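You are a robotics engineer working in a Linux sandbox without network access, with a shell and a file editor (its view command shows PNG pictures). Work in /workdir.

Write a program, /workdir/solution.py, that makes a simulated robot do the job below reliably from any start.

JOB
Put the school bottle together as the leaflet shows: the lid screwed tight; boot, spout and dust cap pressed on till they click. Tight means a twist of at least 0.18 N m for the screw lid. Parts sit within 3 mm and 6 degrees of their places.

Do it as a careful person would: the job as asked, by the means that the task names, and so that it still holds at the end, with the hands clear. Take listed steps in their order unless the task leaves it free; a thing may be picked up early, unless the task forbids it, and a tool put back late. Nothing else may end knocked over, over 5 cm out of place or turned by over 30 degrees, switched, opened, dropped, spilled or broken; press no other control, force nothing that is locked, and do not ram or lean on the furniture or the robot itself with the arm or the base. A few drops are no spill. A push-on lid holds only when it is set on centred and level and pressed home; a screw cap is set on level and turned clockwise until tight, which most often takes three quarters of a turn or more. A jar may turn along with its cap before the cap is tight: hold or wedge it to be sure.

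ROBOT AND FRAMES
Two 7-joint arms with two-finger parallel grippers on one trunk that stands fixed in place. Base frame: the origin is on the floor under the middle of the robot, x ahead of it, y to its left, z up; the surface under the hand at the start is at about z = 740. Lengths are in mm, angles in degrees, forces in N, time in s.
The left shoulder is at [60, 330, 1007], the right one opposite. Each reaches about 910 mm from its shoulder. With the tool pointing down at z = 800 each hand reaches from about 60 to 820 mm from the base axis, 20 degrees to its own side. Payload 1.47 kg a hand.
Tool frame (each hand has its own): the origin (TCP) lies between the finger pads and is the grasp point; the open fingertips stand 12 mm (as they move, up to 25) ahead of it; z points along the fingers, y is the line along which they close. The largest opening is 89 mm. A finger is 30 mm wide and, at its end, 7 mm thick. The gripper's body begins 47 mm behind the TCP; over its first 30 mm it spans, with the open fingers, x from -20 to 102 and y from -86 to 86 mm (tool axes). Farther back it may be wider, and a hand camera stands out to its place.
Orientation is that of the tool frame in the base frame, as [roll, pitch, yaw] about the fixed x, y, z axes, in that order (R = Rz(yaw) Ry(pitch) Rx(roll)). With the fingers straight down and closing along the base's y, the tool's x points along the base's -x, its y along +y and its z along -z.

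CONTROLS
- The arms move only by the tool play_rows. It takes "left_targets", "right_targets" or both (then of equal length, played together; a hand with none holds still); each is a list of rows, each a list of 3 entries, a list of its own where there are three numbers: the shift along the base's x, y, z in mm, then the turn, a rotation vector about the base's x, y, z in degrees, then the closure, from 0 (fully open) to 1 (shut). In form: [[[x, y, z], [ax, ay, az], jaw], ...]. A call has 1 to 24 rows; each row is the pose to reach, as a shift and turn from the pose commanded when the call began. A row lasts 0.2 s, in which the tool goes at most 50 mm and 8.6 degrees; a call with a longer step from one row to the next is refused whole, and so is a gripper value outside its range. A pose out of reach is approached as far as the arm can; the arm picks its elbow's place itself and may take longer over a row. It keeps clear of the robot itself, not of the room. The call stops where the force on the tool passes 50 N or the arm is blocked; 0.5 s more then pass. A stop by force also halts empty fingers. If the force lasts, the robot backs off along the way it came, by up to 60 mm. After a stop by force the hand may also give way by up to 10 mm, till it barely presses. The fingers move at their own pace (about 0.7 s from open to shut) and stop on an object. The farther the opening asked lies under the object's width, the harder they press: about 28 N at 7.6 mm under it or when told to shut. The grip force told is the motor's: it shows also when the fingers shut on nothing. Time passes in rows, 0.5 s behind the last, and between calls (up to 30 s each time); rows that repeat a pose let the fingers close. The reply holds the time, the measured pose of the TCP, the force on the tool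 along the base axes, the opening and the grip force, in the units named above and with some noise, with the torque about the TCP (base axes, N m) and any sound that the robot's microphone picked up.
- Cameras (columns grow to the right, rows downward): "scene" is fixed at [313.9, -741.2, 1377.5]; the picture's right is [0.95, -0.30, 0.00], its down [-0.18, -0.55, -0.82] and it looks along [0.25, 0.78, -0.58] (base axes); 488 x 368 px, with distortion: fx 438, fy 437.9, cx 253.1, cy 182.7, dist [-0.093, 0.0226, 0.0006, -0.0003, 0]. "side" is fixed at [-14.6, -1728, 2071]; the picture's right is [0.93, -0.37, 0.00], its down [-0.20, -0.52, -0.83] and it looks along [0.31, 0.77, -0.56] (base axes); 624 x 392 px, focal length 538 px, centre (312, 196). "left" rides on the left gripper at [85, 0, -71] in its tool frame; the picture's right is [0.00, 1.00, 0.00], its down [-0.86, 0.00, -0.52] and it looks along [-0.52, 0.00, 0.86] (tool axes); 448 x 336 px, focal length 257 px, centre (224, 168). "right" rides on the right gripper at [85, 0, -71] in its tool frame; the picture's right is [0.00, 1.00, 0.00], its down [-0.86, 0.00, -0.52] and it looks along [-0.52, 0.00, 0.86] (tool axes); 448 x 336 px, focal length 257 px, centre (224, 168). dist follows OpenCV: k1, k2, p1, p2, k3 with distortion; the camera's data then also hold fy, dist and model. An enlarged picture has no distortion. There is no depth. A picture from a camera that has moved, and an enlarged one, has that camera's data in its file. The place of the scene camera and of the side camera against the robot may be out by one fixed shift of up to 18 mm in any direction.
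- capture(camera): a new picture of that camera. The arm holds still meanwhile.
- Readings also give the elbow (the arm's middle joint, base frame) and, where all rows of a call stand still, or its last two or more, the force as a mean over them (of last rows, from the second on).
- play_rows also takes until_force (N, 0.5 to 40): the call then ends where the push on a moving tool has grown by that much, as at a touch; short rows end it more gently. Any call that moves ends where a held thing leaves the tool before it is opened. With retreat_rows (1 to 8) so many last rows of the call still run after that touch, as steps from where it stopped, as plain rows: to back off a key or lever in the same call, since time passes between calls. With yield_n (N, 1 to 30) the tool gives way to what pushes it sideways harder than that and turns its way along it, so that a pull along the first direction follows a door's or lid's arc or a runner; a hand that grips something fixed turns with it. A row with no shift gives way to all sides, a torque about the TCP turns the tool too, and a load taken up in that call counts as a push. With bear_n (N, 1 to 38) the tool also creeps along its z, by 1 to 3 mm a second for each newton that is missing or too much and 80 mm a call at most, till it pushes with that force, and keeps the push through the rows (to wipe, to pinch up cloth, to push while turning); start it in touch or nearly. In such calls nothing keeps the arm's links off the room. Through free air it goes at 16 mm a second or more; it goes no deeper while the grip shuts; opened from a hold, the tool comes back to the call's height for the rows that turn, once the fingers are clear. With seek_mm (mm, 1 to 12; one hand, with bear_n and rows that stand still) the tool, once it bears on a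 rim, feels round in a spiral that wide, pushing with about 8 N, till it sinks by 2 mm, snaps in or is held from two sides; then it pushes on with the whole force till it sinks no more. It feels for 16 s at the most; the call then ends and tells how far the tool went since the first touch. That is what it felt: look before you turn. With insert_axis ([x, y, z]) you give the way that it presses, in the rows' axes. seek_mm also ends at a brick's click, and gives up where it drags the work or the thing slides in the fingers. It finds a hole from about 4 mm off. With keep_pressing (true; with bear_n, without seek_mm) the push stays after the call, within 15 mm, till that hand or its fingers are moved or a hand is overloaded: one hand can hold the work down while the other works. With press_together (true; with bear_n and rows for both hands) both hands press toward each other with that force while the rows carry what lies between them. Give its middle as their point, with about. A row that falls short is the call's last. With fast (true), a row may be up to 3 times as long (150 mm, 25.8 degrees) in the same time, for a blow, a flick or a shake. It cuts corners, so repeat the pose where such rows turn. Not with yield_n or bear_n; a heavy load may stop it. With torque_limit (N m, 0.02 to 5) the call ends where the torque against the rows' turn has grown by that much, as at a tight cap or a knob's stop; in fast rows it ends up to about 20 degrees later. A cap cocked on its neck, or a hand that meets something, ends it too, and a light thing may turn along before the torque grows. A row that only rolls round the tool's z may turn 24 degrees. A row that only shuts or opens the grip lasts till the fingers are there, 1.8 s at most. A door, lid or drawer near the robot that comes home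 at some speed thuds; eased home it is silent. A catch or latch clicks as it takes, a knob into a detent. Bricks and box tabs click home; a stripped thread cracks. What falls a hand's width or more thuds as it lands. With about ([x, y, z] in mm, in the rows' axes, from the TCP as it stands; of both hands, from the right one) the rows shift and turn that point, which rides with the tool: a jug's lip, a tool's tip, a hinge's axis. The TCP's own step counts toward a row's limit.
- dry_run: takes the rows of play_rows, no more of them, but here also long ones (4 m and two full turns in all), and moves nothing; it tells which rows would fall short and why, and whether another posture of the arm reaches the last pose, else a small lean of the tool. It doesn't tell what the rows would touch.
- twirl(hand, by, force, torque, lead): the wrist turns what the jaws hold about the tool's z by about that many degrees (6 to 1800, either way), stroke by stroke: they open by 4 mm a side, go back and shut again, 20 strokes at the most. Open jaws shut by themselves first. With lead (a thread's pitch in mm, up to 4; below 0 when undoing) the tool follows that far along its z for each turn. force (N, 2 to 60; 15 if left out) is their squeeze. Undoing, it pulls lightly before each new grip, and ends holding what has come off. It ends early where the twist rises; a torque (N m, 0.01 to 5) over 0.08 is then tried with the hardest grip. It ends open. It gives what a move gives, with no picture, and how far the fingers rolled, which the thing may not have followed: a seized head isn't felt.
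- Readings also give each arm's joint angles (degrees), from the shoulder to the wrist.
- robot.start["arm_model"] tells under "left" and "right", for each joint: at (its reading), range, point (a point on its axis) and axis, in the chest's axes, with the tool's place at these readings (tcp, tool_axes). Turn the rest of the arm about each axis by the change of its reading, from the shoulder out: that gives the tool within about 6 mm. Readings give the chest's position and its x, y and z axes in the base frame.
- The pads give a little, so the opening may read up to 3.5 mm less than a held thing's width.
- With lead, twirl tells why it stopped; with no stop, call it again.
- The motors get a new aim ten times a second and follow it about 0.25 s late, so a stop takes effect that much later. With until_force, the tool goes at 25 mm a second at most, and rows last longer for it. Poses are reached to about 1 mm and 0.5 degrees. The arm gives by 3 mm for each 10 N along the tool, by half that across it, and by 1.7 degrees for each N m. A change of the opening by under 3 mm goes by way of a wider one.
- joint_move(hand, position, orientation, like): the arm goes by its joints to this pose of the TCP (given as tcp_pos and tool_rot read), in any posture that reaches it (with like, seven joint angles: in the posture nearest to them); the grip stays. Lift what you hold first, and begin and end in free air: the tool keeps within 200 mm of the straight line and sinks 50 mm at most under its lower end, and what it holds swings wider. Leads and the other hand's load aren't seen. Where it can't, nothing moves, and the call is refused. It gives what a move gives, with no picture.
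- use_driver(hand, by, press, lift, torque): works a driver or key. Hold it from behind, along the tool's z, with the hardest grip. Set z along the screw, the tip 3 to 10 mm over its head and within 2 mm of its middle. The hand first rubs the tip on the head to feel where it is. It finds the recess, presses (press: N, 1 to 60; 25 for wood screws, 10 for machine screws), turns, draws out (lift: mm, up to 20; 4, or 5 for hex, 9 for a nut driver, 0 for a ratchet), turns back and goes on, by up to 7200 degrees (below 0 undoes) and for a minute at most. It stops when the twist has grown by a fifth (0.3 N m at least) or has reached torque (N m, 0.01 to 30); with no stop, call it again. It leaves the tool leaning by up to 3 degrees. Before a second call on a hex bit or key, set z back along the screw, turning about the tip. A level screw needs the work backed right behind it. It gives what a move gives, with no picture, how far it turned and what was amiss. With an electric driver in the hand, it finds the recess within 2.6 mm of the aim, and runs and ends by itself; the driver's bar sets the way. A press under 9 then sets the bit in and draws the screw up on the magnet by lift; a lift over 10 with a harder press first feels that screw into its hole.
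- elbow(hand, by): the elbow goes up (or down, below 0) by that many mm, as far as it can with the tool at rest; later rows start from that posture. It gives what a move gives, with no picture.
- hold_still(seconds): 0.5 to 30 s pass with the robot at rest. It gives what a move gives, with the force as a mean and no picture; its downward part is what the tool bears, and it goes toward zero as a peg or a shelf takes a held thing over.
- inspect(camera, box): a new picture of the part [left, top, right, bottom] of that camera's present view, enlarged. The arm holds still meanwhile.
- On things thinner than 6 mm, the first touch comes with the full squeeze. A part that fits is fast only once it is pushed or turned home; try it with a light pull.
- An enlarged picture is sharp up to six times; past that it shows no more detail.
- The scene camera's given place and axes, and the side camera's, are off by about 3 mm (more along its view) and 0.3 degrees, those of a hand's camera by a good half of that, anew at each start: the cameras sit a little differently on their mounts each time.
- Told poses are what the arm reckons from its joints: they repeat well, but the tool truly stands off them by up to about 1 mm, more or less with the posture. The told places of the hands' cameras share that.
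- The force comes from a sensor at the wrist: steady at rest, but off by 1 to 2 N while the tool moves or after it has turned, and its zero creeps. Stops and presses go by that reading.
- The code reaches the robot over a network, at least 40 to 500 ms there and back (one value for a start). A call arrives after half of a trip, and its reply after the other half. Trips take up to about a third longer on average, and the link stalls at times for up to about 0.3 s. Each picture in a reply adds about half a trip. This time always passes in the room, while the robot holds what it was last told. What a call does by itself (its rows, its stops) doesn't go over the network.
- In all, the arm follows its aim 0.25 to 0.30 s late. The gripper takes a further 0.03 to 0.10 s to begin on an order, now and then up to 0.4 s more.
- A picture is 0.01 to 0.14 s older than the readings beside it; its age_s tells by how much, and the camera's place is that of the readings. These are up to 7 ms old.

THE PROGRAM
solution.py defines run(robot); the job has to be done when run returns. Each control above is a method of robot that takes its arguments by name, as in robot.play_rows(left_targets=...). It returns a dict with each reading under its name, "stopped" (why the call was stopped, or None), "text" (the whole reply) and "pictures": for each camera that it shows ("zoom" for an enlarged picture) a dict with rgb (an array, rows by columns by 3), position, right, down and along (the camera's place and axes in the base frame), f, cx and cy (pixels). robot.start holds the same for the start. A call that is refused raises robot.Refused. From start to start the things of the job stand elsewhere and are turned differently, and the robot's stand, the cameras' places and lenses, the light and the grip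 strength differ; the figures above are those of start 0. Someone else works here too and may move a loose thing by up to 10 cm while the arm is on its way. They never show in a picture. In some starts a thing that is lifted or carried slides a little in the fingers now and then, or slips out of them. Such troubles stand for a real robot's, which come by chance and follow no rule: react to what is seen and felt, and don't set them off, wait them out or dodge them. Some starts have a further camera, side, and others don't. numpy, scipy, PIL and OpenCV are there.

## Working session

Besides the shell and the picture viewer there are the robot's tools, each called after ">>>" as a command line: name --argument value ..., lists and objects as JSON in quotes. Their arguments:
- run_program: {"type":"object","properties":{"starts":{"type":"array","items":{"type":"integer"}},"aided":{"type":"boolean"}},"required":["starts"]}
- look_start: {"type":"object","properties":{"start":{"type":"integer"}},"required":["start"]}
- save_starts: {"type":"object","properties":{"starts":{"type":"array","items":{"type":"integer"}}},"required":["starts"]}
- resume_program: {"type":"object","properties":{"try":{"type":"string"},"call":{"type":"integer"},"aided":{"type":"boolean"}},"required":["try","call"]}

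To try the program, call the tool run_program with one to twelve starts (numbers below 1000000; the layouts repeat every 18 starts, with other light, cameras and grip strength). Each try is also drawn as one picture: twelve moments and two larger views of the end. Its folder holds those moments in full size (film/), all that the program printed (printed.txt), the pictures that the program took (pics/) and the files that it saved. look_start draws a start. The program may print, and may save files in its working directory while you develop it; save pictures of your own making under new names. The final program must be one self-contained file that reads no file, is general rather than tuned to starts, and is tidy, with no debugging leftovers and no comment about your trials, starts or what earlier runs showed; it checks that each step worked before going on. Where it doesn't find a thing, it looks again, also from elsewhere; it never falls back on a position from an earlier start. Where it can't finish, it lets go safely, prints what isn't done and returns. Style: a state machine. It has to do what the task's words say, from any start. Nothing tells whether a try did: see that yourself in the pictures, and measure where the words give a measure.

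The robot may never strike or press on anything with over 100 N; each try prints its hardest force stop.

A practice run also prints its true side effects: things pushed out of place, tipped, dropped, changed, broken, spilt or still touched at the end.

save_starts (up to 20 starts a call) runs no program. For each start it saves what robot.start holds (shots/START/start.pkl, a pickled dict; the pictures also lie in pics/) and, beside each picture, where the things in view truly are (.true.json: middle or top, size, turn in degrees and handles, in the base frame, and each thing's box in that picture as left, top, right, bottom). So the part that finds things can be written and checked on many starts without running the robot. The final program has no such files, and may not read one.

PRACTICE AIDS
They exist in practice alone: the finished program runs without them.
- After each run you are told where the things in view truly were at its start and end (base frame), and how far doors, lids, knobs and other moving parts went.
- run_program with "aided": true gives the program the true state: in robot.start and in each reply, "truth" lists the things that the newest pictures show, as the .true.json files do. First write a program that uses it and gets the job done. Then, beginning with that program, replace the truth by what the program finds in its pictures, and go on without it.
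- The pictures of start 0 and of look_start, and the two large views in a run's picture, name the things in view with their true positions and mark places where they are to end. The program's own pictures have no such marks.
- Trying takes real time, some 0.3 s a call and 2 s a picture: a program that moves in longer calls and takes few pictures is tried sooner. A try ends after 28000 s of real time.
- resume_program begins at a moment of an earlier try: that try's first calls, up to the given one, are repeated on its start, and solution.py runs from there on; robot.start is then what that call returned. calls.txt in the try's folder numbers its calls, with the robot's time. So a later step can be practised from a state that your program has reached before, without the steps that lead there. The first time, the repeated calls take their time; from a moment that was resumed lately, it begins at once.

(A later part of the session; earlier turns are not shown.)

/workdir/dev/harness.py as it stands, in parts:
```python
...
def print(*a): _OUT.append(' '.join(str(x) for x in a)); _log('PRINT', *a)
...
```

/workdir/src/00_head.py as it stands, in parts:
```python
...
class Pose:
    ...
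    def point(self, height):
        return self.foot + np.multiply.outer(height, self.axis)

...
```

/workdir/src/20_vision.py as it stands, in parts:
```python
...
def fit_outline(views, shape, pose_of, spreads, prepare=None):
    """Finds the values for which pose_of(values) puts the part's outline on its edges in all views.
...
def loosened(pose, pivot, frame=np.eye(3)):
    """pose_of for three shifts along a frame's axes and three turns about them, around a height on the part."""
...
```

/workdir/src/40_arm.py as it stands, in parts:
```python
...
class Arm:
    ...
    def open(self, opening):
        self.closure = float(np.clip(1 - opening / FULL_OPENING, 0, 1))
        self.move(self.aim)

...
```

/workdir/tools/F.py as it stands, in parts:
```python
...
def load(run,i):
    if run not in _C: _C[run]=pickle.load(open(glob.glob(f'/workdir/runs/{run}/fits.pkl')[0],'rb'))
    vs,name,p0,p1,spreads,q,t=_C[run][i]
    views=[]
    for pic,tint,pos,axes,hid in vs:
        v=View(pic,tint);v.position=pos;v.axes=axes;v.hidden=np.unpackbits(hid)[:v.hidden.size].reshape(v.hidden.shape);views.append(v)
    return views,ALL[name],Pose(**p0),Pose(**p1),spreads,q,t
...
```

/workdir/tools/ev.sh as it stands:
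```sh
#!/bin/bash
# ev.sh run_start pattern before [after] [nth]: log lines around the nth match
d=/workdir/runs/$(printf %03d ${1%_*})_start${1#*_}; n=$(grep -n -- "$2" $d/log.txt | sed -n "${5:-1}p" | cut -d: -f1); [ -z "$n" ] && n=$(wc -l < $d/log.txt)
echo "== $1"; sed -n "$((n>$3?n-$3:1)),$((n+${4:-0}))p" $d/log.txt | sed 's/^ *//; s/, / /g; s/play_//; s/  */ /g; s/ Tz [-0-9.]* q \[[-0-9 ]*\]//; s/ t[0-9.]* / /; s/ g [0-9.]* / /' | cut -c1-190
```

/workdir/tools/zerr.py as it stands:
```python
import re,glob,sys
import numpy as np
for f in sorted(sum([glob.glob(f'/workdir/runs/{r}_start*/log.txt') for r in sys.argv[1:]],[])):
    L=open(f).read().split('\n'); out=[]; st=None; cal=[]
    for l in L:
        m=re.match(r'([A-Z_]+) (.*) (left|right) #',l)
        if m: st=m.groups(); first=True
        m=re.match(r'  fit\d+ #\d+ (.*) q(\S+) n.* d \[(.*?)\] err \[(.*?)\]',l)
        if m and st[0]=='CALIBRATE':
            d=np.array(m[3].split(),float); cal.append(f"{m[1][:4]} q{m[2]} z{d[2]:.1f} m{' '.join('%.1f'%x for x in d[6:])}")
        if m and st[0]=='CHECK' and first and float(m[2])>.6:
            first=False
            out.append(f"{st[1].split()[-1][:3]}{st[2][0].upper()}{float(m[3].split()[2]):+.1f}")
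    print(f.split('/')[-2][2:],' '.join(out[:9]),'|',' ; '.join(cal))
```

>>> run_program --starts '[125,133,134,135,136,137,138,139,140,141,142,143]' --aided true

```text
start 125: the program ran to its end; ended at 837 s after 452 calls; force stops 0; side effects: none; picture: runs/036_start125/film.png
truly, at the start (base frame, mm): bottle boot middle [617.0, -61.0, 753.0], turned 3.0 degrees; carry ring middle [489.0, -160.0, 762.0], turned -180.0 degrees; drinking straw middle [485.0, -268.0, 753.0], turned 117.0 degrees; sealing ring middle [578.0, -160.0, 760.0], turned 90.0 degrees; school bottle middle [683.0, 84.0, 813.0], turned -14.0 degrees; screw lid middle [446.0, 32.0, 761.0], turned -40.0 degrees; drinking spout middle [391.0, 173.0, 755.0], turned -26.0 degrees; dust cap middle [539.0, 97.0, 764.0], turned 74.0 degrees; drying stand middle [573.0, -160.0, 770.0], turned -90.0 degrees
truly, at the end (base frame, mm): bottle boot middle [560.0, -27.0, 753.0], turned -26.0 degrees; carry ring middle [573.0, -26.0, 871.0], turned 2.0 degrees; drinking straw middle [559.0, -28.0, 837.0], turned 33.0 degrees; sealing ring middle [559.0, -27.0, 896.0], turned 111.0 degrees; school bottle middle [560.0, -27.0, 818.0], turned 149.0 degrees; screw lid middle [560.0, -27.0, 897.0], turned 15.0 degrees; drinking spout middle [560.0, -27.0, 924.0], turned -57.0 degrees; dust cap middle [560.0, -27.0, 926.0], turned 43.0 degrees
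GRASP: the boot is not seen where it was; The lid bears 0.31 N m.; The bottle is put together.

start 133: the program ran to its end; ended at 717 s after 403 calls; force stops 0; side effects: none; picture: runs/036_start133/film.png
truly, at the start (base frame, mm): bottle boot middle [491.0, 42.0, 753.0], turned 83.0 degrees; carry ring middle [435.0, -106.0, 762.0], turned 174.0 degrees; drinking straw middle [608.0, 34.0, 753.0], turned -144.0 degrees; sealing ring middle [523.0, -116.0, 760.0], turned 84.0 degrees; school bottle middle [670.0, 237.0, 813.0], turned 154.0 degrees; screw lid middle [682.0, -73.0, 761.0], turned -71.0 degrees; drinking spout middle [531.0, 197.0, 755.0], turned 2.0 degrees; dust cap middle [361.0, 51.0, 764.0], turned -52.0 degrees; drying stand middle [518.0, -115.0, 770.0], turned -96.0 degrees; bottle leaflet middle [866.0, 19.0, 873.0], turned -93.0 degrees
truly, at the end (base frame, mm): bottle boot middle [412.0, 155.0, 753.0], turned -120.0 degrees; carry ring middle [399.0, 155.0, 871.0], turned -178.0 degrees; drinking straw middle [413.0, 156.0, 836.0], turned 57.0 degrees; sealing ring middle [413.0, 155.0, 896.0], turned -148.0 degrees; school bottle middle [412.0, 155.0, 818.0], turned -94.0 degrees; screw lid middle [412.0, 155.0, 897.0], turned 174.0 degrees; drinking spout middle [412.0, 155.0, 924.0], turned 141.0 degrees; dust cap middle [412.0, 155.0, 926.0], turned -24.0 degrees; heat knob middle [488.0, -660.0, 749.0], turned -40.0 degrees
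The lid bears 0.48 N m.; The bottle is put together.

start 134: the program ran to its end; ended at 749 s after 463 calls; force stops 0; side effects: none; picture: runs/036_start134/film.png
truly, at the start (base frame, mm): bottle boot middle [478.0, 146.0, 753.0], turned -139.0 degrees; carry ring middle [474.0, -141.0, 762.0], turned -166.0 degrees; drinking straw middle [628.0, -153.0, 763.0], turned 50.0 degrees; sealing ring middle [560.0, -119.0, 760.0], turned 105.0 degrees; school bottle middle [494.0, -4.0, 813.0], turned -87.0 degrees; screw lid middle [586.0, 87.0, 761.0], turned 155.0 degrees; drinking spout middle [360.0, 3.0, 755.0], turned -51.0 degrees; dust cap middle [671.0, 53.0, 764.0], turned 119.0 degrees; drying stand middle [555.0, -120.0, 770.0], turned -76.0 degrees
truly, at the end (base frame, mm): bottle boot middle [476.0, 144.0, 753.0], turned -142.0 degrees; carry ring middle [462.0, 144.0, 871.0], turned 179.0 degrees; drinking straw middle [476.0, 144.0, 837.0], turned 164.0 degrees; sealing ring middle [476.0, 144.0, 896.0], turned -159.0 degrees; school bottle middle [476.0, 144.0, 818.0], turned 135.0 degrees; screw lid middle [476.0, 144.0, 897.0], turned 75.0 degrees; drinking spout middle [476.0, 144.0, 924.0], turned 26.0 degrees; dust cap middle [476.0, 144.0, 926.0], turned -171.0 degrees; heat knob middle [488.0, -660.0, 749.0], turned -40.0 degrees
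CARRY: the bottle has slipped; APPROACH: the bottle is not seen where it was; The lid bears 0.44 N m.; The bottle is put together.

start 135: the program ran to its end; ended at 728 s after 476 calls; force stops 0; side effects: none; picture: runs/036_start135/film.png
truly, at the start (base frame, mm): bottle boot middle [626.0, -70.0, 753.0], turned 135.0 degrees; carry ring middle [486.0, -201.0, 762.0], turned 180.0 degrees; drinking straw middle [419.0, -270.0, 753.0], turned 65.0 degrees; sealing ring middle [575.0, -201.0, 760.0], turned 90.0 degrees; school bottle middle [513.0, -94.0, 813.0], turned -152.0 degrees; screw lid middle [430.0, -40.0, 761.0], turned -2.0 degrees; drinking spout middle [480.0, 50.0, 755.0], turned -135.0 degrees; dust cap middle [483.0, 128.0, 764.0], turned -43.0 degrees; drying stand middle [570.0, -201.0, 770.0], turned -90.0 degrees; plait tassel middle [673.0, 322.0, 754.0], turned -90.0 degrees; bottle leaflet middle [852.0, -58.0, 873.0], turned -90.0 degrees; large head jewel middle [753.0, 315.0, 750.0], turned -90.0 degrees
truly, at the end (base frame, mm): bottle boot middle [593.0, -5.0, 753.0], turned -123.0 degrees; carry ring middle [580.0, 0.0, 871.0], turned 160.0 degrees; drinking straw middle [593.0, -5.0, 837.0], turned 132.0 degrees; sealing ring middle [594.0, -5.0, 896.0], turned 162.0 degrees; school bottle middle [593.0, -5.0, 818.0], turned 122.0 degrees; screw lid middle [593.0, -5.0, 897.0], turned 130.0 degrees; drinking spout middle [593.0, -5.0, 924.0], turned -94.0 degrees; dust cap middle [593.0, -5.0, 926.0], turned -63.0 degrees
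The lid bears 0.27 N m.; The lid bears 0.40 N m.; The bottle is put together.

start 136: the program ran to its end; ended at 725 s after 429 calls; force stops 0; side effects: none; picture: runs/036_start136/film.png
truly, at the start (base frame, mm): bottle boot middle [551.0, 87.0, 753.0], turned 147.0 degrees; carry ring middle [423.0, -40.0, 762.0], turned -175.0 degrees; drinking straw middle [689.0, -118.0, 753.0], turned 41.0 degrees; sealing ring middle [512.0, -33.0, 760.0], turned 95.0 degrees; school bottle middle [693.0, 69.0, 813.0], turned 131.0 degrees; screw lid middle [707.0, 202.0, 761.0], turned -133.0 degrees; drinking spout middle [496.0, 163.0, 755.0], turned 81.0 degrees; dust cap middle [408.0, 93.0, 764.0], turned 32.0 degrees; drying stand middle [507.0, -33.0, 770.0], turned -85.0 degrees; plait tassel middle [723.0, 472.0, 754.0], turned -90.0 degrees; bottle leaflet middle [898.0, 81.0, 873.0], turned -94.0 degrees; large head jewel middle [803.0, 465.0, 750.0], turned -90.0 degrees
truly, at the end (base frame, mm): bottle boot middle [552.0, 87.0, 753.0], turned 155.0 degrees; carry ring middle [539.0, 85.0, 871.0], turned -168.0 degrees; drinking straw middle [553.0, 87.0, 836.0], turned -105.0 degrees; sealing ring middle [553.0, 87.0, 896.0], turned 163.0 degrees; school bottle middle [552.0, 87.0, 818.0], turned 138.0 degrees; screw lid middle [552.0, 87.0, 897.0], turned -178.0 degrees; drinking spout middle [552.0, 87.0, 924.0], turned -104.0 degrees; dust cap middle [552.0, 87.0, 926.0], turned 64.0 degrees; heat knob middle [538.0, -610.0, 749.0], turned -40.0 degrees
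APPROACH: the straw is not seen where it was; The lid bears 0.38 N m.; The bottle is put together.

start 137: the program ran to its end; ended at 637 s after 472 calls; force stops 0; side effects: none; picture: runs/036_start137/film.png
truly, at the start (base frame, mm): bottle boot middle [522.0, 64.0, 753.0], turned 153.0 degrees; carry ring middle [507.0, -174.0, 762.0], turned 172.0 degrees; drinking straw middle [394.0, -126.0, 753.0], turned 16.0 degrees; sealing ring middle [595.0, -186.0, 760.0], turned 82.0 degrees; school bottle middle [643.0, -45.0, 813.0], turned 102.0 degrees; screw lid middle [431.0, 48.0, 761.0], turned -16.0 degrees; drinking spout middle [470.0, 191.0, 755.0], turned -177.0 degrees; dust cap middle [615.0, 156.0, 764.0], turned 10.0 degrees; drying stand middle [590.0, -185.0, 770.0], turned -98.0 degrees
truly, at the end (base frame, mm): bottle boot middle [511.0, -53.0, 753.0], turned -69.0 degrees; carry ring middle [496.0, -51.0, 871.0], turned 172.0 degrees; drinking straw middle [511.0, -53.0, 837.0], turned 136.0 degrees; sealing ring middle [512.0, -53.0, 896.0], turned -148.0 degrees; school bottle middle [511.0, -53.0, 818.0], turned -19.0 degrees; screw lid middle [511.0, -53.0, 897.0], turned 22.0 degrees; drinking spout middle [511.0, -53.0, 924.0], turned 94.0 degrees; dust cap middle [511.0, -53.0, 926.0], turned -10.0 degrees
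SET_ON: stopped in row 2 (right hand): the force on the tool changed by as much as was ask; APPROACH: the straw is not seen where it was; The lid bears 0.30 N m.; The bottle is put together.

start 138: the program ran to its end; ended at 587 s after 418 calls; force stops 0; side effects: none; picture: runs/036_start138/film.png
truly, at the start (base frame, mm): bottle boot middle [550.0, 201.0, 753.0], turned 167.0 degrees; carry ring middle [426.0, -136.0, 762.0], turned -158.0 degrees; drinking straw middle [724.0, 42.0, 753.0], turned 0.0 degrees; sealing ring middle [509.0, -102.0, 760.0], turned 112.0 degrees; school bottle middle [557.0, 30.0, 813.0], turned -100.0 degrees; screw lid middle [422.0, 178.0, 761.0], turned -180.0 degrees; drinking spout middle [461.0, 94.0, 755.0], turned 29.0 degrees; dust cap middle [684.0, 184.0, 764.0], turned 104.0 degrees; drying stand middle [504.0, -104.0, 770.0], turned -68.0 degrees
truly, at the end (base frame, mm): bottle boot middle [420.0, -9.0, 753.0], turned 30.0 degrees; carry ring middle [406.0, -6.0, 871.0], turned 168.0 degrees; drinking straw middle [420.0, -9.0, 837.0], turned 30.0 degrees; sealing ring middle [420.0, -9.0, 896.0], turned -151.0 degrees; school bottle middle [420.0, -9.0, 818.0], turned -114.0 degrees; screw lid middle [420.0, -9.0, 897.0], turned -54.0 degrees; drinking spout middle [420.0, -9.0, 924.0], turned -91.0 degrees; dust cap middle [420.0, -9.0, 926.0], turned -66.0 degrees; heat knob middle [538.0, -660.0, 749.0], turned -40.0 degrees
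The lid bears 0.30 N m.; The bottle is put together.

start 139: the program ran to its end; ended at 604 s after 407 calls; force stops 0; side effects: none; picture: runs/036_start139/film.png
truly, at the start (base frame, mm): bottle boot middle [623.0, -68.0, 753.0], turned 98.0 degrees; carry ring middle [476.0, -222.0, 762.0], turned -166.0 degrees; drinking straw middle [385.0, -111.0, 753.0], turned -51.0 degrees; sealing ring middle [563.0, -200.0, 760.0], turned 104.0 degrees; school bottle middle [582.0, 47.0, 813.0], turned 84.0 degrees; screw lid middle [441.0, 39.0, 761.0], turned -161.0 degrees; drinking spout middle [362.0, 138.0, 755.0], turned 121.0 degrees; dust cap middle [337.0, 28.0, 764.0], turned 110.0 degrees; drying stand middle [558.0, -202.0, 770.0], turned -76.0 degrees; plait tassel middle [673.0, 322.0, 754.0], turned -90.0 degrees; moon ornament middle [666.0, 400.0, 750.0], turned -90.0 degrees; jewellery tray middle [713.0, 355.0, 745.0], turned -90.0 degrees; large head jewel middle [753.0, 315.0, 750.0], turned -90.0 degrees
truly, at the end (base frame, mm): bottle boot middle [509.0, -72.0, 753.0], turned -153.0 degrees; carry ring middle [522.0, -75.0, 871.0], turned -9.0 degrees; drinking straw middle [509.0, -72.0, 837.0], turned -69.0 degrees; sealing ring middle [509.0, -72.0, 896.0], turned -102.0 degrees; school bottle middle [509.0, -72.0, 818.0], turned -9.0 degrees; screw lid middle [509.0, -72.0, 897.0], turned -147.0 degrees; drinking spout middle [509.0, -72.0, 924.0], turned 51.0 degrees; dust cap middle [509.0, -72.0, 926.0], turned 50.0 degrees
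The lid bears 0.56 N m.; The bottle is put together.

start 140: the program ran to its end; ended at 503 s after 383 calls; force stops 0; side effects: none; picture: runs/036_start140/film.png
truly, at the start (base frame, mm): bottle boot middle [426.0, 133.0, 753.0], turned 48.0 degrees; carry ring middle [561.0, -117.0, 762.0], turned 144.0 degrees; drinking straw middle [673.0, -242.0, 753.0], turned 83.0 degrees; sealing ring middle [633.0, -169.0, 760.0], turned 54.0 degrees; school bottle middle [497.0, 37.0, 813.0], turned -103.0 degrees; screw lid middle [409.0, -119.0, 761.0], turned -119.0 degrees; drinking spout middle [700.0, 38.0, 755.0], turned -90.0 degrees; dust cap middle [634.0, 138.0, 764.0], turned -25.0 degrees; plait tassel middle [723.0, 322.0, 754.0], turned -90.0 degrees; moon ornament middle [716.0, 400.0, 750.0], turned -90.0 degrees; jewellery tray middle [763.0, 355.0, 745.0], turned -90.0 degrees; large head jewel middle [803.0, 315.0, 750.0], turned -90.0 degrees; medium medallion middle [808.0, 400.0, 750.0], turned -90.0 degrees; drying stand middle [629.0, -166.0, 770.0], turned -126.0 degrees
truly, at the end (base frame, mm): bottle boot middle [428.0, 140.0, 753.0], turned 36.0 degrees; carry ring middle [415.0, 143.0, 871.0], turned 163.0 degrees; drinking straw middle [429.0, 139.0, 837.0], turned -170.0 degrees; sealing ring middle [429.0, 139.0, 896.0], turned 163.0 degrees; school bottle middle [428.0, 140.0, 818.0], turned 35.0 degrees; screw lid middle [428.0, 140.0, 897.0], turned 80.0 degrees; drinking spout middle [428.0, 140.0, 924.0], turned 160.0 degrees; dust cap middle [428.0, 140.0, 926.0], turned -35.0 degrees
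The lid bears 0.42 N m.; The bottle is put together.

start 141: the program ran to its end; ended at 582 s after 420 calls; force stops 0; side effects: none; picture: runs/036_start141/film.png
truly, at the start (base frame, mm): bottle boot middle [415.0, -25.0, 753.0], turned -71.0 degrees; carry ring middle [449.0, -178.0, 762.0], turned -180.0 degrees; drinking straw middle [496.0, -280.0, 753.0], turned -34.0 degrees; sealing ring middle [538.0, -178.0, 760.0], turned 90.0 degrees; school bottle middle [586.0, -45.0, 813.0], turned 72.0 degrees; screw lid middle [425.0, 90.0, 761.0], turned -118.0 degrees; drinking spout middle [488.0, -44.0, 755.0], turned -81.0 degrees; dust cap middle [604.0, 40.0, 764.0], turned 72.0 degrees; drying stand middle [533.0, -178.0, 770.0], turned -90.0 degrees; plait tassel middle [723.0, 322.0, 754.0], turned -90.0 degrees
truly, at the end (base frame, mm): bottle boot middle [520.0, 118.0, 753.0], turned -45.0 degrees; carry ring middle [506.0, 119.0, 871.0], turned 176.0 degrees; drinking straw middle [521.0, 118.0, 837.0], turned 178.0 degrees; sealing ring middle [520.0, 118.0, 896.0], turned -175.0 degrees; school bottle middle [520.0, 118.0, 818.0], turned 158.0 degrees; screw lid middle [520.0, 118.0, 897.0], turned -3.0 degrees; drinking spout middle [520.0, 118.0, 924.0], turned -10.0 degrees; dust cap middle [520.0, 118.0, 926.0], turned 83.0 degrees
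The lid bears 0.41 N m.; The bottle is put together.

start 142: the program ran to its end; ended at 569 s after 422 calls; force stops 0; side effects: none; picture: runs/036_start142/film.png
truly, at the start (base frame, mm): bottle boot middle [446.0, 262.0, 753.0], turned -93.0 degrees; carry ring middle [424.0, -67.0, 762.0], turned 177.0 degrees; drinking straw middle [550.0, 156.0, 753.0], turned 30.0 degrees; sealing ring middle [513.0, -72.0, 760.0], turned 87.0 degrees; school bottle middle [688.0, 251.0, 813.0], turned 60.0 degrees; screw lid middle [420.0, 80.0, 761.0], turned -91.0 degrees; drinking spout middle [547.0, 9.0, 755.0], turned 119.0 degrees; dust cap middle [677.0, 114.0, 764.0], turned 127.0 degrees; drying stand middle [508.0, -72.0, 770.0], turned -93.0 degrees; bottle leaflet middle [846.0, 58.0, 873.0], turned -90.0 degrees; plait tassel middle [673.0, 472.0, 754.0], turned -90.0 degrees
truly, at the end (base frame, mm): bottle boot middle [377.0, 183.0, 753.0], turned 147.0 degrees; carry ring middle [363.0, 183.0, 871.0], turned 177.0 degrees; drinking straw middle [376.0, 183.0, 836.0], turned 40.0 degrees; sealing ring middle [376.0, 183.0, 896.0], turned -142.0 degrees; school bottle middle [377.0, 182.0, 818.0], turned -169.0 degrees; screw lid middle [377.0, 182.0, 897.0], turned -146.0 degrees; drinking spout middle [377.0, 182.0, 924.0], turned -50.0 degrees; dust cap middle [377.0, 182.0, 926.0], turned 27.0 degrees; heat knob middle [488.0, -610.0, 749.0], turned -40.0 degrees; clear cover middle [638.0, -535.0, 793.0], turned -90.0 degrees
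The lid bears 0.32 N m.; The bottle is put together.

start 143: the program ran to its end; ended at 577 s after 418 calls; force stops 0; side effects: none; picture: runs/036_start143/film.png
truly, at the start (base frame, mm): bottle boot middle [617.0, -61.0, 753.0], turned 3.0 degrees; carry ring middle [489.0, -160.0, 762.0], turned -180.0 degrees; drinking straw middle [485.0, -268.0, 753.0], turned 117.0 degrees; sealing ring middle [578.0, -160.0, 760.0], turned 90.0 degrees; school bottle middle [683.0, 84.0, 813.0], turned -14.0 degrees; screw lid middle [446.0, 32.0, 761.0], turned -40.0 degrees; drinking spout middle [391.0, 173.0, 755.0], turned -26.0 degrees; dust cap middle [539.0, 97.0, 764.0], turned 74.0 degrees; drying stand middle [573.0, -160.0, 770.0], turned -90.0 degrees
truly, at the end (base frame, mm): bottle boot middle [562.0, -29.0, 753.0], turned -156.0 degrees; carry ring middle [576.0, -32.0, 871.0], turned -12.0 degrees; drinking straw middle [562.0, -29.0, 837.0], turned 24.0 degrees; sealing ring middle [562.0, -30.0, 896.0], turned 52.0 degrees; school bottle middle [562.0, -29.0, 818.0], turned 126.0 degrees; screw lid middle [562.0, -29.0, 897.0], turned -2.0 degrees; drinking spout middle [562.0, -29.0, 924.0], turned -57.0 degrees; dust cap middle [562.0, -29.0, 926.0], turned 44.0 degrees
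The lid bears 0.34 N m.; The bottle is put together.
```

```bash
cd /workdir; python3 tools/zerr.py 036 | cut -c1-110; tools/ev.sh 36_135 "^SCREW" 0 32 | cut -c1-330; tools/ev.sh 36_137 "PRINT SET_ON" 12 16 | cut -c1-230
```

```text
6_start125 booR+0.1 botL-0.6 rinL-0.1 strL+1.0 rinR+0.3 lidR-0.7 lidL-0.5 spoR+0.2 capR-0.8 | lid q0.92 z-0.0 
6_start133 booR+0.1 botL-0.3 rinL+0.2 strL+0.7 rinL+0.5 lidR-0.7 lidR-0.4 spoR-0.0 capR-1.6 | dust q0.90 z0.0 
6_start134 botR-0.7 rinL-0.3 strR+0.2 rinR+0.3 lidR-0.8 lidL-0.7 spoL-0.1 capL-2.1 | seal q0.88 z0.0 m0.2 -1.6
6_start135 booR+0.5 botR+0.2 rinL+0.7 strR+0.8 rinR-0.3 lidR-0.2 lidL+0.1 lidL-0.3 lidL-0.7 | dust q0.92 z0.0 
6_start136 botL-1.7 rinL-0.8 strR+1.1 rinR+0.0 lidL-1.2 lidL-0.8 spoR+0.1 capR-1.4 | seal q1.00 z0.0 m-0.2 -1.
6_start137 booL+0.2 botL-0.2 rinL-0.7 strR+0.7 rinR-0.6 lidR-1.1 lidR-0.5 spoR-0.9 capL-1.6 | seal q1.00 z0.0 
6_start138 booR-0.0 botR-0.2 rinL+0.2 strL+1.2 rinL+0.3 lidR-0.6 lidL-0.0 spoR+0.1 capL-1.4 | lid q0.95 z0.0 m
6_start139 booL+0.1 botL-0.9 rinL-0.2 strL+0.6 rinR+0.5 lidR-0.3 lidR-0.5 spoR-0.0 capR-1.4 | lid q0.96 z0.0 m
6_start140 botR-1.1 rinR-0.8 strR+0.4 rinR+0.1 lidL-0.8 lidL-0.3 spoL-0.0 capL-1.1 | seal q1.00 z0.0 m-1.1 -1.
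6_start141 booR-0.3 botR-0.7 rinL-0.8 strR+0.8 rinR+0.5 lidL-0.4 lidL-0.1 spoL+0.7 capL-2.0 | boot q0.98 z0.0 
6_start142 booR-0.5 botL-1.5 rinL-0.5 strL+0.3 rinL-0.5 lidL-1.2 lidR-1.0 spoR-0.7 capL-3.0 | seal q1.00 z-0.0
6_start143 booR+0.1 botL-0.1 rinL+0.3 strL+1.3 rinR+0.4 lidR-0.6 lidL-0.3 spoR+0.0 capR-0.3 | lid q0.95 z0.0 m
== 36_135
SCREW lid right #307 t372.1
#308 r 1 [299.9 -470.4 1080.5] [180.0 -0.1 -30.7] w 68.7 F [0.0 0.0 -0.5]
#309 r 16 [591.4 -2.7 1003.4] [-180.0 -0.2 89.8] w 68.7 F [-0.1 0.7 0.2]
#310 r 1 [591.8 -2.4 981.7] [-179.9 -0.1 89.8] w 68.7 F [0.1 0.2 0.0]
fit94 #311 lid q0.99 n169 at [593.6 -2.9 903.6] tilt 0.0 d [ 1.8 -0.5 0.1 0. -0. -0. ] err [0.6 0.1 0.6] true tilt 0
#312 r 1 [593.8 -3.2 956.3] [-179.9 -0.1 89.8] w 68.7 F [-0.3 0.5 0.0]
#313 r 10 [594.0 -2.7 911.3] [-179.9 -0.1 89.8] w 68.7 F [0.1 0.2 0.0]
#314 r twirl0 [594.0 -1.5 906.6] [179.8 -0.2 -66.8] w 64.8 F [0.1 -0.1 -0.3] !! fingers rolled: 538.0 strokes: 5 stopped: the twist at the wrist rose to the torque asked for
#315 r 1 [594.0 -1.4 906.7] [179.8 -0.2 -66.8] w 50.4 F [0.8 0.1 -0.5]
#316 r 1 [593.9 -1.4 906.7] [179.7 -0.2 -67.1] w 50.4 F [-0.7 -0.6 0.3]
#317 r 1 [593.8 -1.3 906.7] [179.7 -0.2 -67.6] w 50.4 F [0.3 0.1 -0.4]
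PRINT The lid bears 0.27 N m.
#318 r 1 [593.8 -1.4 906.7] [179.7 -0.2 -67.5] w 50.4 F [0.2 -0.5 -0.3]
#319 r 1 [593.8 -1.3 906.7] [179.7 -0.2 -67.5] w 68.7 F [0.2 -0.1 -0.4]
#320 r 5 [593.7 -1.0 976.6] [179.8 -0.2 -67.5] w 68.7 F [0.1 -0.7 -0.1]
#321 r 15 [299.5 -470.1 1080.3] [-179.8 0.0 -126.4] w 68.7 F [0.0 -0.2 0.0]
#322 r elbow0 [299.8 -470.1 1080.0] [-179.9 -0.1 -126.5] w 68.7 F [0.3 0.0 -0.2] !! right hand out of reach approached as far as the arm can: row 1
#323 l 1 [595.8 7.8 835.9] [-179.7 64.9 70.2] w 55.5 F [0.0 0.3 0.4]
#324 l 1 [595.8 7.7 835.9] [-179.7 64.9 70.2] w 88.8 F [0.2 0.3 0.3]
#325 l 7 [628.7 97.1 879.9] [-179.7 64.9 70.3] w 88.8 F [0.2 0.0 0.2]
CHECK lid left #325 t437.3
#326 l 11 [594.1 -2.6 971.8] [-179.9 -0.4 20.2] w 88.8 F [0.6 0.5 -1.9]
#328 l 2 [524.9 -15.4 972.5] [179.8 -0.1 10.2] w 88.8 F [0.4 0.7 -2.1]
fit95 #329 lid q0.72 n320 at [593.1 0.4 897.4] tilt 9.1 d [-0.5 3.3 0.1 -8.9 2. 0. ] err [0.1 1.4 0.4] true tilt 0
PLAN lid left #329 t441.3
STEADY lid left #329 t441.3
#330 l 14 [299.5 470.1 1080.1] [180.0 -0.3 76.3] w 88.8 F [0.3 0.6 -1.7]
#331 l elbow0 [300.0 469.6 1079.7] [-179.8 -0.3 76.2] w 88.8 F [0.3 0.9 -2.0] !! left hand out of reach approached as far as the arm can: row 1
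#332 l 1 [300.0 469.7 1079.8] [-179.9 -0.3 76.2] w 88.8 F [0.3 0.8 -2.0]
#333 l 13 [629.4 101.1 1015.4] [-179.7 65.3 70.3] w 88.8 F [0.1 0.1 0.0]
#334 l 4 [629.8 99.9 881.0] [-179.7 65.3 70.2] w 88.8 F [-0.3 0.1 0.1]
fit96 #335 bottle's body q0.78 n203 at [593.7 0.6 827.9] tilt 0.0 d [ 0.6 0.3 -0.2 0. 0. -0. ] err [ 0.7 1.6 -0.5] true tilt 0
#336 l 21 [596.7 10.9 836.0] [-179.7 65.3 70.3] w 88.8 F [0.0 -0.1 -0.3]
== 36_137
#68 r 12 [522.5 65.4 769.6] [-179.7 -0.1 -19.7] w 80.8 F [0.0 0.3 0.1]
fit55 #69 boot q1.00 n186 at [522.4 65.1 752.6] tilt 0.0 d [-0.3 0.1 -0.3 -0. -0. 0. ] err [ 0.4 1.1 -0.4] true tilt 0
#70 r 1 [522.0 66.4 764.9] [-179.6 -0.1 -19.7] w 80.8 F [0.4 -0.1 -0.1]
#71 r 1 [521.9 64.7 763.7] [179.9 0.1 -20.2] w 80.8 F [0.2 0.3 0.0]
#72 r 1 [522.5 65.6 765.0] [179.9 0.1 -20.2] w 80.8 F [0.1 -0.3 -0.1]
#73 r 1 [522.5 65.5 765.0] [179.9 0.1 -20.2] w 64.0 F [0.0 0.4 0.0]
#74 r 5 [522.4 64.8 791.1] [179.9 0.1 -20.2] w 64.0 F [-0.2 0.3 -0.5]
CARRY boot right #74 t104.2
SET_ON boot right #74 t104.2
#75 r 9 [509.5 -49.7 787.0] [-179.8 0.0 -60.0] w 63.2 F [0.2 0.1 0.0]
fit56 #76 boot q1.00 n191 at [509.6 -48.1 752.8] tilt 0.7 d [-1.4 -0.7 21.8 -0.1 0.6 0. ] err [ 0.6 0.9 -0.2] true tilt 0
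#77 r 2 [509.4 -49.6 790.1] [-179.9 0.0 -60.0] w 0.0 F [-1.0 -0.2 2.7] !! stopped in row 2 (right hand): the force on the tool changed by as much as was asked; the commanded pose now lies on
PRINT SET_ON: stopped in row 2 (right hand): the force on the tool changed by as much as was asked
RECOVER boot right #77 t107.9
#78 r 1 [509.4 -49.7 790.1] [-179.9 0.0 -59.9] w 0.0 F [-0.2 0.5 2.1]
#79 r 1 [509.6 -49.9 789.4] [-180.0 0.1 -60.0] w 80.8 F [0.0 0.2 0.1]
#80 r 5 [509.4 -49.9 859.1] [-179.9 0.2 -60.0] w 80.8 F [0.1 0.1 -0.3]
FIND_STACK boot right #80 t111.8
SURVEY boot right #80 t111.8
#81 r 2 [509.4 -50.4 921.2] [-179.9 0.2 -60.0] w 80.8 F [0.2 0.2 -0.3]
#82 r 13 [299.8 -471.0 1080.6] [-179.9 0.0 -124.8] w 80.8 F [0.2 -0.3 0.2]
#83 l 1 [299.7 469.2 1079.6] [-179.9 -0.2 129.9] w 88.8 F [-0.1 -0.8 -0.3]
#84 l 9 [519.8 231.6 1100.0] [-179.8 0.1 90.2] w 88.8 F [0.0 -1.4 -0.7]
fit57 #86 boot q1.00 n217 at [551. -25.1 752.8] tilt 0.0 d [-0.6 0.3 -0. 0. -0. 0. ] err [-1. -0.1 -0.2] true tilt 0
fit58 #86 boot q0.50 n225 at [547.8 -8.3 772.3] tilt 94.1 d [ -0.2 -1.2 0.2 3.8 1.6 -18.4] err [-4.2 16.7 19.3] true tilt 0
fit59 #86 boot q0.23 n216 at [549. -8.2 772.5] tilt 86.5 d [-1. -1.1 0.4 2.8 2.1 -9.6] err [-3. 16.8 19.5] true tilt 0
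fit60 #87 bottle q0.81 n227 at [642.4 -44.8 812.7] tilt 0.0 d [ 0.9 -4.3 -0. 0. -0. -0. ] err [-0.6 0.2 -0.3] true tilt 0
fit61 #87 bottle q0.54 n233 at [659.9 -87.2 767.5] tilt 90.0 d [-0.5 9.8 -0.5 0. 0. 2.8] err [ 16.9 -42.2 -45.5] true tilt 0
fit62 #87 bottle q0.46 n218 at [ 663.5 -109.6 769.6] tilt 89.7 d [ 6.8 -24.6 1.6 0.3 0.1 -0.6] err [ 20.5 -64.6 -43.4] true tilt 0
```

```bash
cd /workdir; tools/ev.sh 36_134 "PRINT CARRY: the bottle has" 2 5 | cut -c1-230; tools/ev.sh 36_134 "PRINT APPROACH: the bottle" 12 3 | cut -c1-230
```

```text
== 36_134
CARRY bottle right #73 t127.7
#74 r 20 [466.4 82.0 907.6] [179.8 0.1 80.0] w 43.2 F [0.2 -0.2 -1.8]
PRINT CARRY: the bottle has slipped
RECOVER bottle right #74 t132.8
#75 r 2 [466.0 82.3 955.1] [179.8 0.2 80.1] w 43.2 F [0.5 0.2 -2.0]
#76 r elbow0 [466.8 82.0 955.5] [179.8 0.2 80.0] w 43.2 F [0.6 -0.2 -1.9] !! right hand out of reach approached as far as the arm can: row 1
fit59 #77 bottle q0.04 n175 at [467.5 83.7 854.4] tilt 0.2 d [ 2.1 0.1 1.3 -0. 0.1 0. ] err [-12.5 21.7 -16.6] true tilt 17
PUT_DOWN bottle right #77 t135.8
== 36_134
#94 r 1 [489.9 -0.1 905.1] [179.6 0.0 60.0] w 43.2 F [0.3 0.1 -1.4]
#95 r 1 [490.2 0.4 903.8] [-179.9 0.2 60.0] w 43.2 F [0.4 0.1 -1.8]
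#96 r 1 [490.1 0.1 902.2] [-179.9 0.3 60.0] w 43.2 F [0.6 -0.1 -1.8]
#97 r 1 [490.5 0.6 902.2] [180.0 0.3 60.0] w 43.2 F [0.4 0.5 0.9]
#98 r 1 [490.4 0.5 902.2] [180.0 0.2 60.0] w 43.2 F [0.6 0.3 0.1]
#99 r 1 [490.4 0.4 902.1] [180.0 0.3 60.0] w 73.5 F [0.4 0.1 -0.6]
#100 r 5 [490.5 0.5 972.4] [180.0 0.2 60.0] w 73.5 F [0.7 0.3 -0.2]
PLAN bottle right #100 t164.3
APPROACH bottle right #100 t164.3
#101 r 1 [490.5 0.6 972.3] [180.0 0.3 60.0] w 73.5 F [0.5 -0.3 -0.5]
#102 r 2 [489.3 0.1 930.5] [-179.8 0.0 50.3] w 73.5 F [0.1 0.0 -0.3]
fit60 #103 bottle q0.03 n174 at [504.6 -3.4 812.8] tilt 0.0 d [14.6 -3.4 0. 0. 0. -0. ] err [ 0.6 38.6 -0.2] true tilt 0
PRINT APPROACH: the bottle is not seen where it was
RECOVER bottle right #103 t166.7
#104 r 1 [490.1 -0.6 929.9] [-179.7 0.1 50.3] w 73.5 F [0.6 0.2 -0.6]
#105 r 1 [490.1 -0.6 929.9] [-179.7 0.1 50.3] w 73.5 F [0.8 0.2 -0.5]
```

```bash
cd /workdir/tools; cat S.py | head -40; python3 F.py 36_135:95 36_134:59 35_122:59 35_132:63; grep -l "has slipped" ../runs/*/log.txt
```

```text
import glob,sys,types
_src=''.join(open(f).read() for f in sorted(glob.glob('/workdir/src/*.py')))
open('/tmp/sol_mod.py','w').write(_src);sys.path.insert(0,'/tmp')
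from sol_mod import *
import sol_mod as M
import pickle,time,json
from PIL import Image
np.set_printoptions(precision=2,suppress=True,linewidth=200)
SH={'bottle boot':BOOT,'carry ring':RING,'sealing ring':SEAL,'screw lid':LID,'drinking spout':SPOUT,'dust cap':CAP,'drinking straw':STRAW,'school bottle':BOTTLE}
def overlay(view,shape,pose,like=False,text=''):
    im=view.rgb.astype(np.uint8).copy()
    if like: im=np.repeat((view.likeness(shape.colour)*255).astype(np.uint8)[...,None],3,2)
    if pose is not None:
        pts,n=outline(view,shape,pose)
        if len(pts):
            px=view.project(pts);off,ok=find_edges(view,shape.colour,px,n,3)
            for p,o,k in zip(px,off,ok): cv2.circle(im,tuple(int(round(x)) for x in p),1,(0,255,0) if k and abs(o)<1.6 else (255,0,0),-1)
    cv2.putText(im,text,(3,14),0,.5,(255,0,0),1)
    return im
def sheet(ims,cols=4,scale=1.,out='/workdir/view/a.png'):
    h=max(i.shape[0] for i in ims);w=max(i.shape[1] for i in ims);rows=-(-len(ims)//cols)
    M_=np.zeros((h*rows,w*cols,3),np.uint8)
    for k,i in enumerate(ims): M_[k//cols*h:k//cols*h+i.shape[0],k%cols*w:k%cols*w+i.shape[1]]=i
    Image.fromarray(M_).resize((int(w*cols*scale),int(h*rows*scale)),Image.LANCZOS).save(out)
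../runs/019_start3/log.txt
../runs/021_start0/log.txt
../runs/021_start1/log.txt
../runs/021_start2/log.txt
../runs/021_start4/log.txt
../runs/023_start3/log.txt
../runs/035_start122/log.txt
../runs/035_start132/log.txt
../runs/036_start134/log.txt
```

View /workdir/view/a.png

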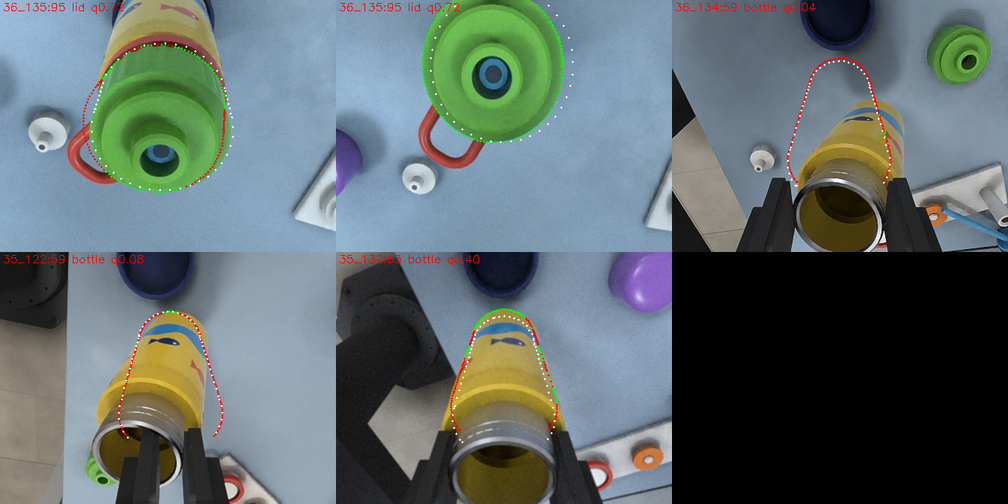

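```bash
cd /workdir/tools; grep -A4 "^CHECK lid" ../runs/036_start135/log.txt | cut -c1-200; grep -E "^    #(326|328) " ../runs/036_start135/log.txt | cut -c1-200; ls ../runs/036_start135/pics | grep json | sed -n 1,200p | tr '\n' ' ' | cut -c1-1500; cat > t1.py <<'EOF'
from F import *
for run,i in (('036_start135',95),):
    vs=pickle.load(open(f'/workdir/runs/{run}/fits.pkl','rb'))[i][0]
    for v in vs: print({k:x for k,x in v[0].items() if k!='rgb'})
for run,i in (('036_start134',59),('035_start122',59),('035_start132',63)):
    views,sh,p0,p1,sp,q,t=load(run,i)
    t0=time.time()
    starts=[loosened(p0,140)(np.r_[0,0,dz,a,b,0]) for dz in (8,24) for a in (-12,0,12) for b in (-12,0,12)]
    fits=[fit_outline(views,sh,loosened(s,140),(8,8,10,10,10,10)) for s in starts]
    fits.sort(key=lambda f:-f.quality)
    print(run,time.time()-t0,'true tilt',t['tilt'])
    for f in fits[:6]: print('  ',round(f.quality,2),f.pose.point(sh.middle)-t['centre'],round(f.pose.tilt,1))
EOF
python3 t1.py
```

```text
CHECK lid right #295 t350.3
    #296 t351.9 r play_1 [591.1, -2.2, 977.6] [179.8, 0.0, 30.1] w 68.7 g 0.0 F [-0.4, 0.4, -0.2] Tz 0.01 q [35, 31, -5, 72, 2, 76, 0]
    #298 t353.9 r play_2 [530.8, -36.2, 978.9] [179.8, 0.0, 30.1] w 68.7 g 0.0 F [-0.2, 0.4, -0.1] Tz 0.0 q [38, 16, -7, 94, 2, 69, 0]
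  fit92 #299 lid q0.84 n259 at [591.8  -2.4 903.3] tilt 2.5 d [ 0.6 -0.3 -0.2  1.5  2.1 -0. ] err [ 0.8 -1.4  0.3] true tilt 0
PLAN lid right #299 t353.9
--
CHECK lid left #325 t437.3
    #326 t440.2 l play_11 [594.1, -2.6, 971.8] [-179.9, -0.4, 20.2] w 88.8 g 0.0 F [0.6, 0.5, -1.9] Tz 0.02 q [35, 32, -5, 71, 2, 75, 50]
    #328 t441.3 l play_2 [524.9, -15.4, 972.5] [179.8, -0.1, 10.2] w 88.8 g 0.1 F [0.4, 0.7, -2.1] Tz 0.0 q [38, 20, -2, 88, 1, 70, 46]
  fit95 #329 lid q0.72 n320 at [593.1   0.4 897.4] tilt 9.1 d [-0.5  3.3  0.1 -8.9  2.   0. ] err [0.1 1.4 0.4] true tilt 0
PLAN lid left #329 t441.3
--
CHECK lid left #352 t537.3
    #353 t540.3 l play_11 [593.9, -2.3, 980.5] [179.9, 0.4, 20.2] w 88.5 g 0.2 F [0.6, -0.8, -1.6] Tz -0.01 q [35, 32, -5, 69, 3, 77, 50]
    #355 t541.6 l play_2 [523.6, -14.9, 980.6] [179.9, 0.2, 9.8] w 88.5 g 0.0 F [0.4, -0.2, -1.8] Tz 0.01 q [38, 20, -2, 87, 1, 71, 45]
  fit98 #356 lid q0.93 n264 at [592.6  -4.2 903.2] tilt 1.9 d [-1.  -2.9 -0.3 -1.8  0.6 -0. ] err [ 0.6 -0.2  0.2] true tilt 0
PLAN lid left #356 t541.6
--
CHECK lid left #387 t627.7
    #388 t631.4 l play_11 [593.7, -5.4, 971.7] [179.8, 0.1, 20.2] w 88.8 g 0.1 F [-0.2, 0.9, -2.1] Tz 0.01 q [37, 32, -8, 71, 4, 76, 49]
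    #390 t633.3 l play_2 [525.6, -17.0, 972.0] [179.7, 0.2, 10.3] w 88.8 g 0.1 F [0.0, 0.8, -1.8] Tz -0.01 q [41, 21, -5, 88, 2, 70, 45]
  fit101 #391 lid q0.99 n267 at [593.4  -3.9 896.6] tilt 0.5 d [-0.3  1.4 -0.7 -0.  -0.5 -0. ] err [ 0.4  1.1 -0.4] true tilt 0
PLAN spout left #391 t633.3
    #326 t440.2 l play_11 [594.1, -2.6, 971.8] [-179.9, -0.4, 20.2] w 88.8 g 0.0 F [0.6, 0.5, -1.9] Tz 0.02 q [35, 32, -5, 71, 2, 75, 50]
    #328 t441.3 l play_2 [524.9, -15.4, 972.5] [179.8, -0.1, 10.2] w 88.8 g 0.1 F [0.4, 0.7, -2.1] Tz 0.0 q [38, 20, -2, 88, 1, 70, 46]
000_left.json 000_right.json 000_scene.json 000_side.json 008_left.json 009_zoom.json 010_zoom.json 011_zoom.json 012_zoom.json 013_zoom.json 019_right.json 020_zoom.json 021_zoom.json 022_zoom.json 026_zoom.json 028_zoom.json 032_zoom.json 034_zoom.json 037_zoom.json 041_zoom.json 043_zoom.json 046_zoom.json 048_zoom.json 051_zoom.json 056_left.json 057_zoom.json 058_zoom.json 059_zoom.json 060_zoom.json 061_zoom.json 062_zoom.json 068_right.json 069_zoom.json 070_zoom.json 076_zoom.json 080_zoom.json 090_zoom.json 103_zoom.json 105_zoom.json 110_zoom.json 113_zoom.json 121_zoom.json 124_zoom.json 151_zoom.json 153_zoom.json 159_zoom.json 163_zoom.json 170_zoom.json 172_zoom.json 198_zoom.json 200_zoom.json 207_zoom.json 210_zoom.json 216_zoom.json 220_zoom.json 253_zoom.json 255_zoom.json 259_zoom.json 263_zoom.json 268_zoom.json 270_zoom.json 290_zoom.json 292_zoom.json 297_zoom.json 300_zoom.json 305_zoom.json 307_zoom.json 336_zoom.json 338_zoom.json 344_zoom.json 351_zoom.json 368_zoom.json 370_zoom.json 377_zoom.json 385_zoom.json 398_zoom.json 400_zoom.json 406_zoom.json 414_zoom.json 435_zoom.json 437_zoom.json 445_zoom.json 448_zoom.json 455_zoom.json 457_zoom.json 473_zoom.json 475_zoom.json 480_zoom.json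 483_zoom.json 489_zoom.json 491_zoom.json 522_zoom.json 524_zoom.json 
{'position': array([ 673.6,   25.8, 1043.6]), 'right': array([ 0.34, -0.94, -0.  ]), 'down': array([-0.81, -0.3 ,  0.51]), 'along': array([-0.48, -0.18, -0.86]), 'f': 603.8, 'cx': 222.8, 'cy': 173.9, 'age_s': 0.127, 'n': 327}
{'position': array([ 609. ,    0.2, 1043.5]), 'right': array([ 0.18, -0.98,  0.  ]), 'down': array([-0.84, -0.15,  0.52]), 'along': array([-0.51, -0.09, -0.86]), 'f': 475.3, 'cx': 225.8, 'cy': 310.2, 'age_s': 0.111, 'n': 329}
036_start134 1.516068935394287 true tilt 17
   0.61 [-1.53 -1.27 -3.71] 16.9
   0.6 [-1.14  0.18 -0.97] 16.8
   0.59 [-4.12 -4.17 -7.69] 26.9
   0.59 [-1.01  0.64 -0.11] 16.8
   0.57 [-1.08  0.41 -0.61] 16.8
   0.56 [-4.25 -1.26  1.77] 20.2
035_start122 1.066258192062378 true tilt 9
   0.71 [-0.95  0.49 -1.17] 8.7
   0.71 [-0.95  0.49 -1.16] 8.7
   0.7 [-0.95  0.52 -1.19] 8.7
   0.7 [-0.95  0.63 -0.68] 8.7
   0.55 [-3.49 -1.97  9.94] 10.8
   0.53 [-3.12 -4.    0.4 ] 7.5
035_start132 0.9692890644073486 true tilt 1
   0.63 [ -0.04   0.65 -10.26] 0.7
   0.62 [ -0.07   0.65 -10.37] 0.7
   0.6 [ 0.13  1.06 -1.94] 1.0
   0.58 [-5.44 -5.26 -9.72] 10.9
   0.56 [ -6.1   -6.06 -18.75] 12.7
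   0.47 [-0.53 -4.47 -6.62] 10.4
```

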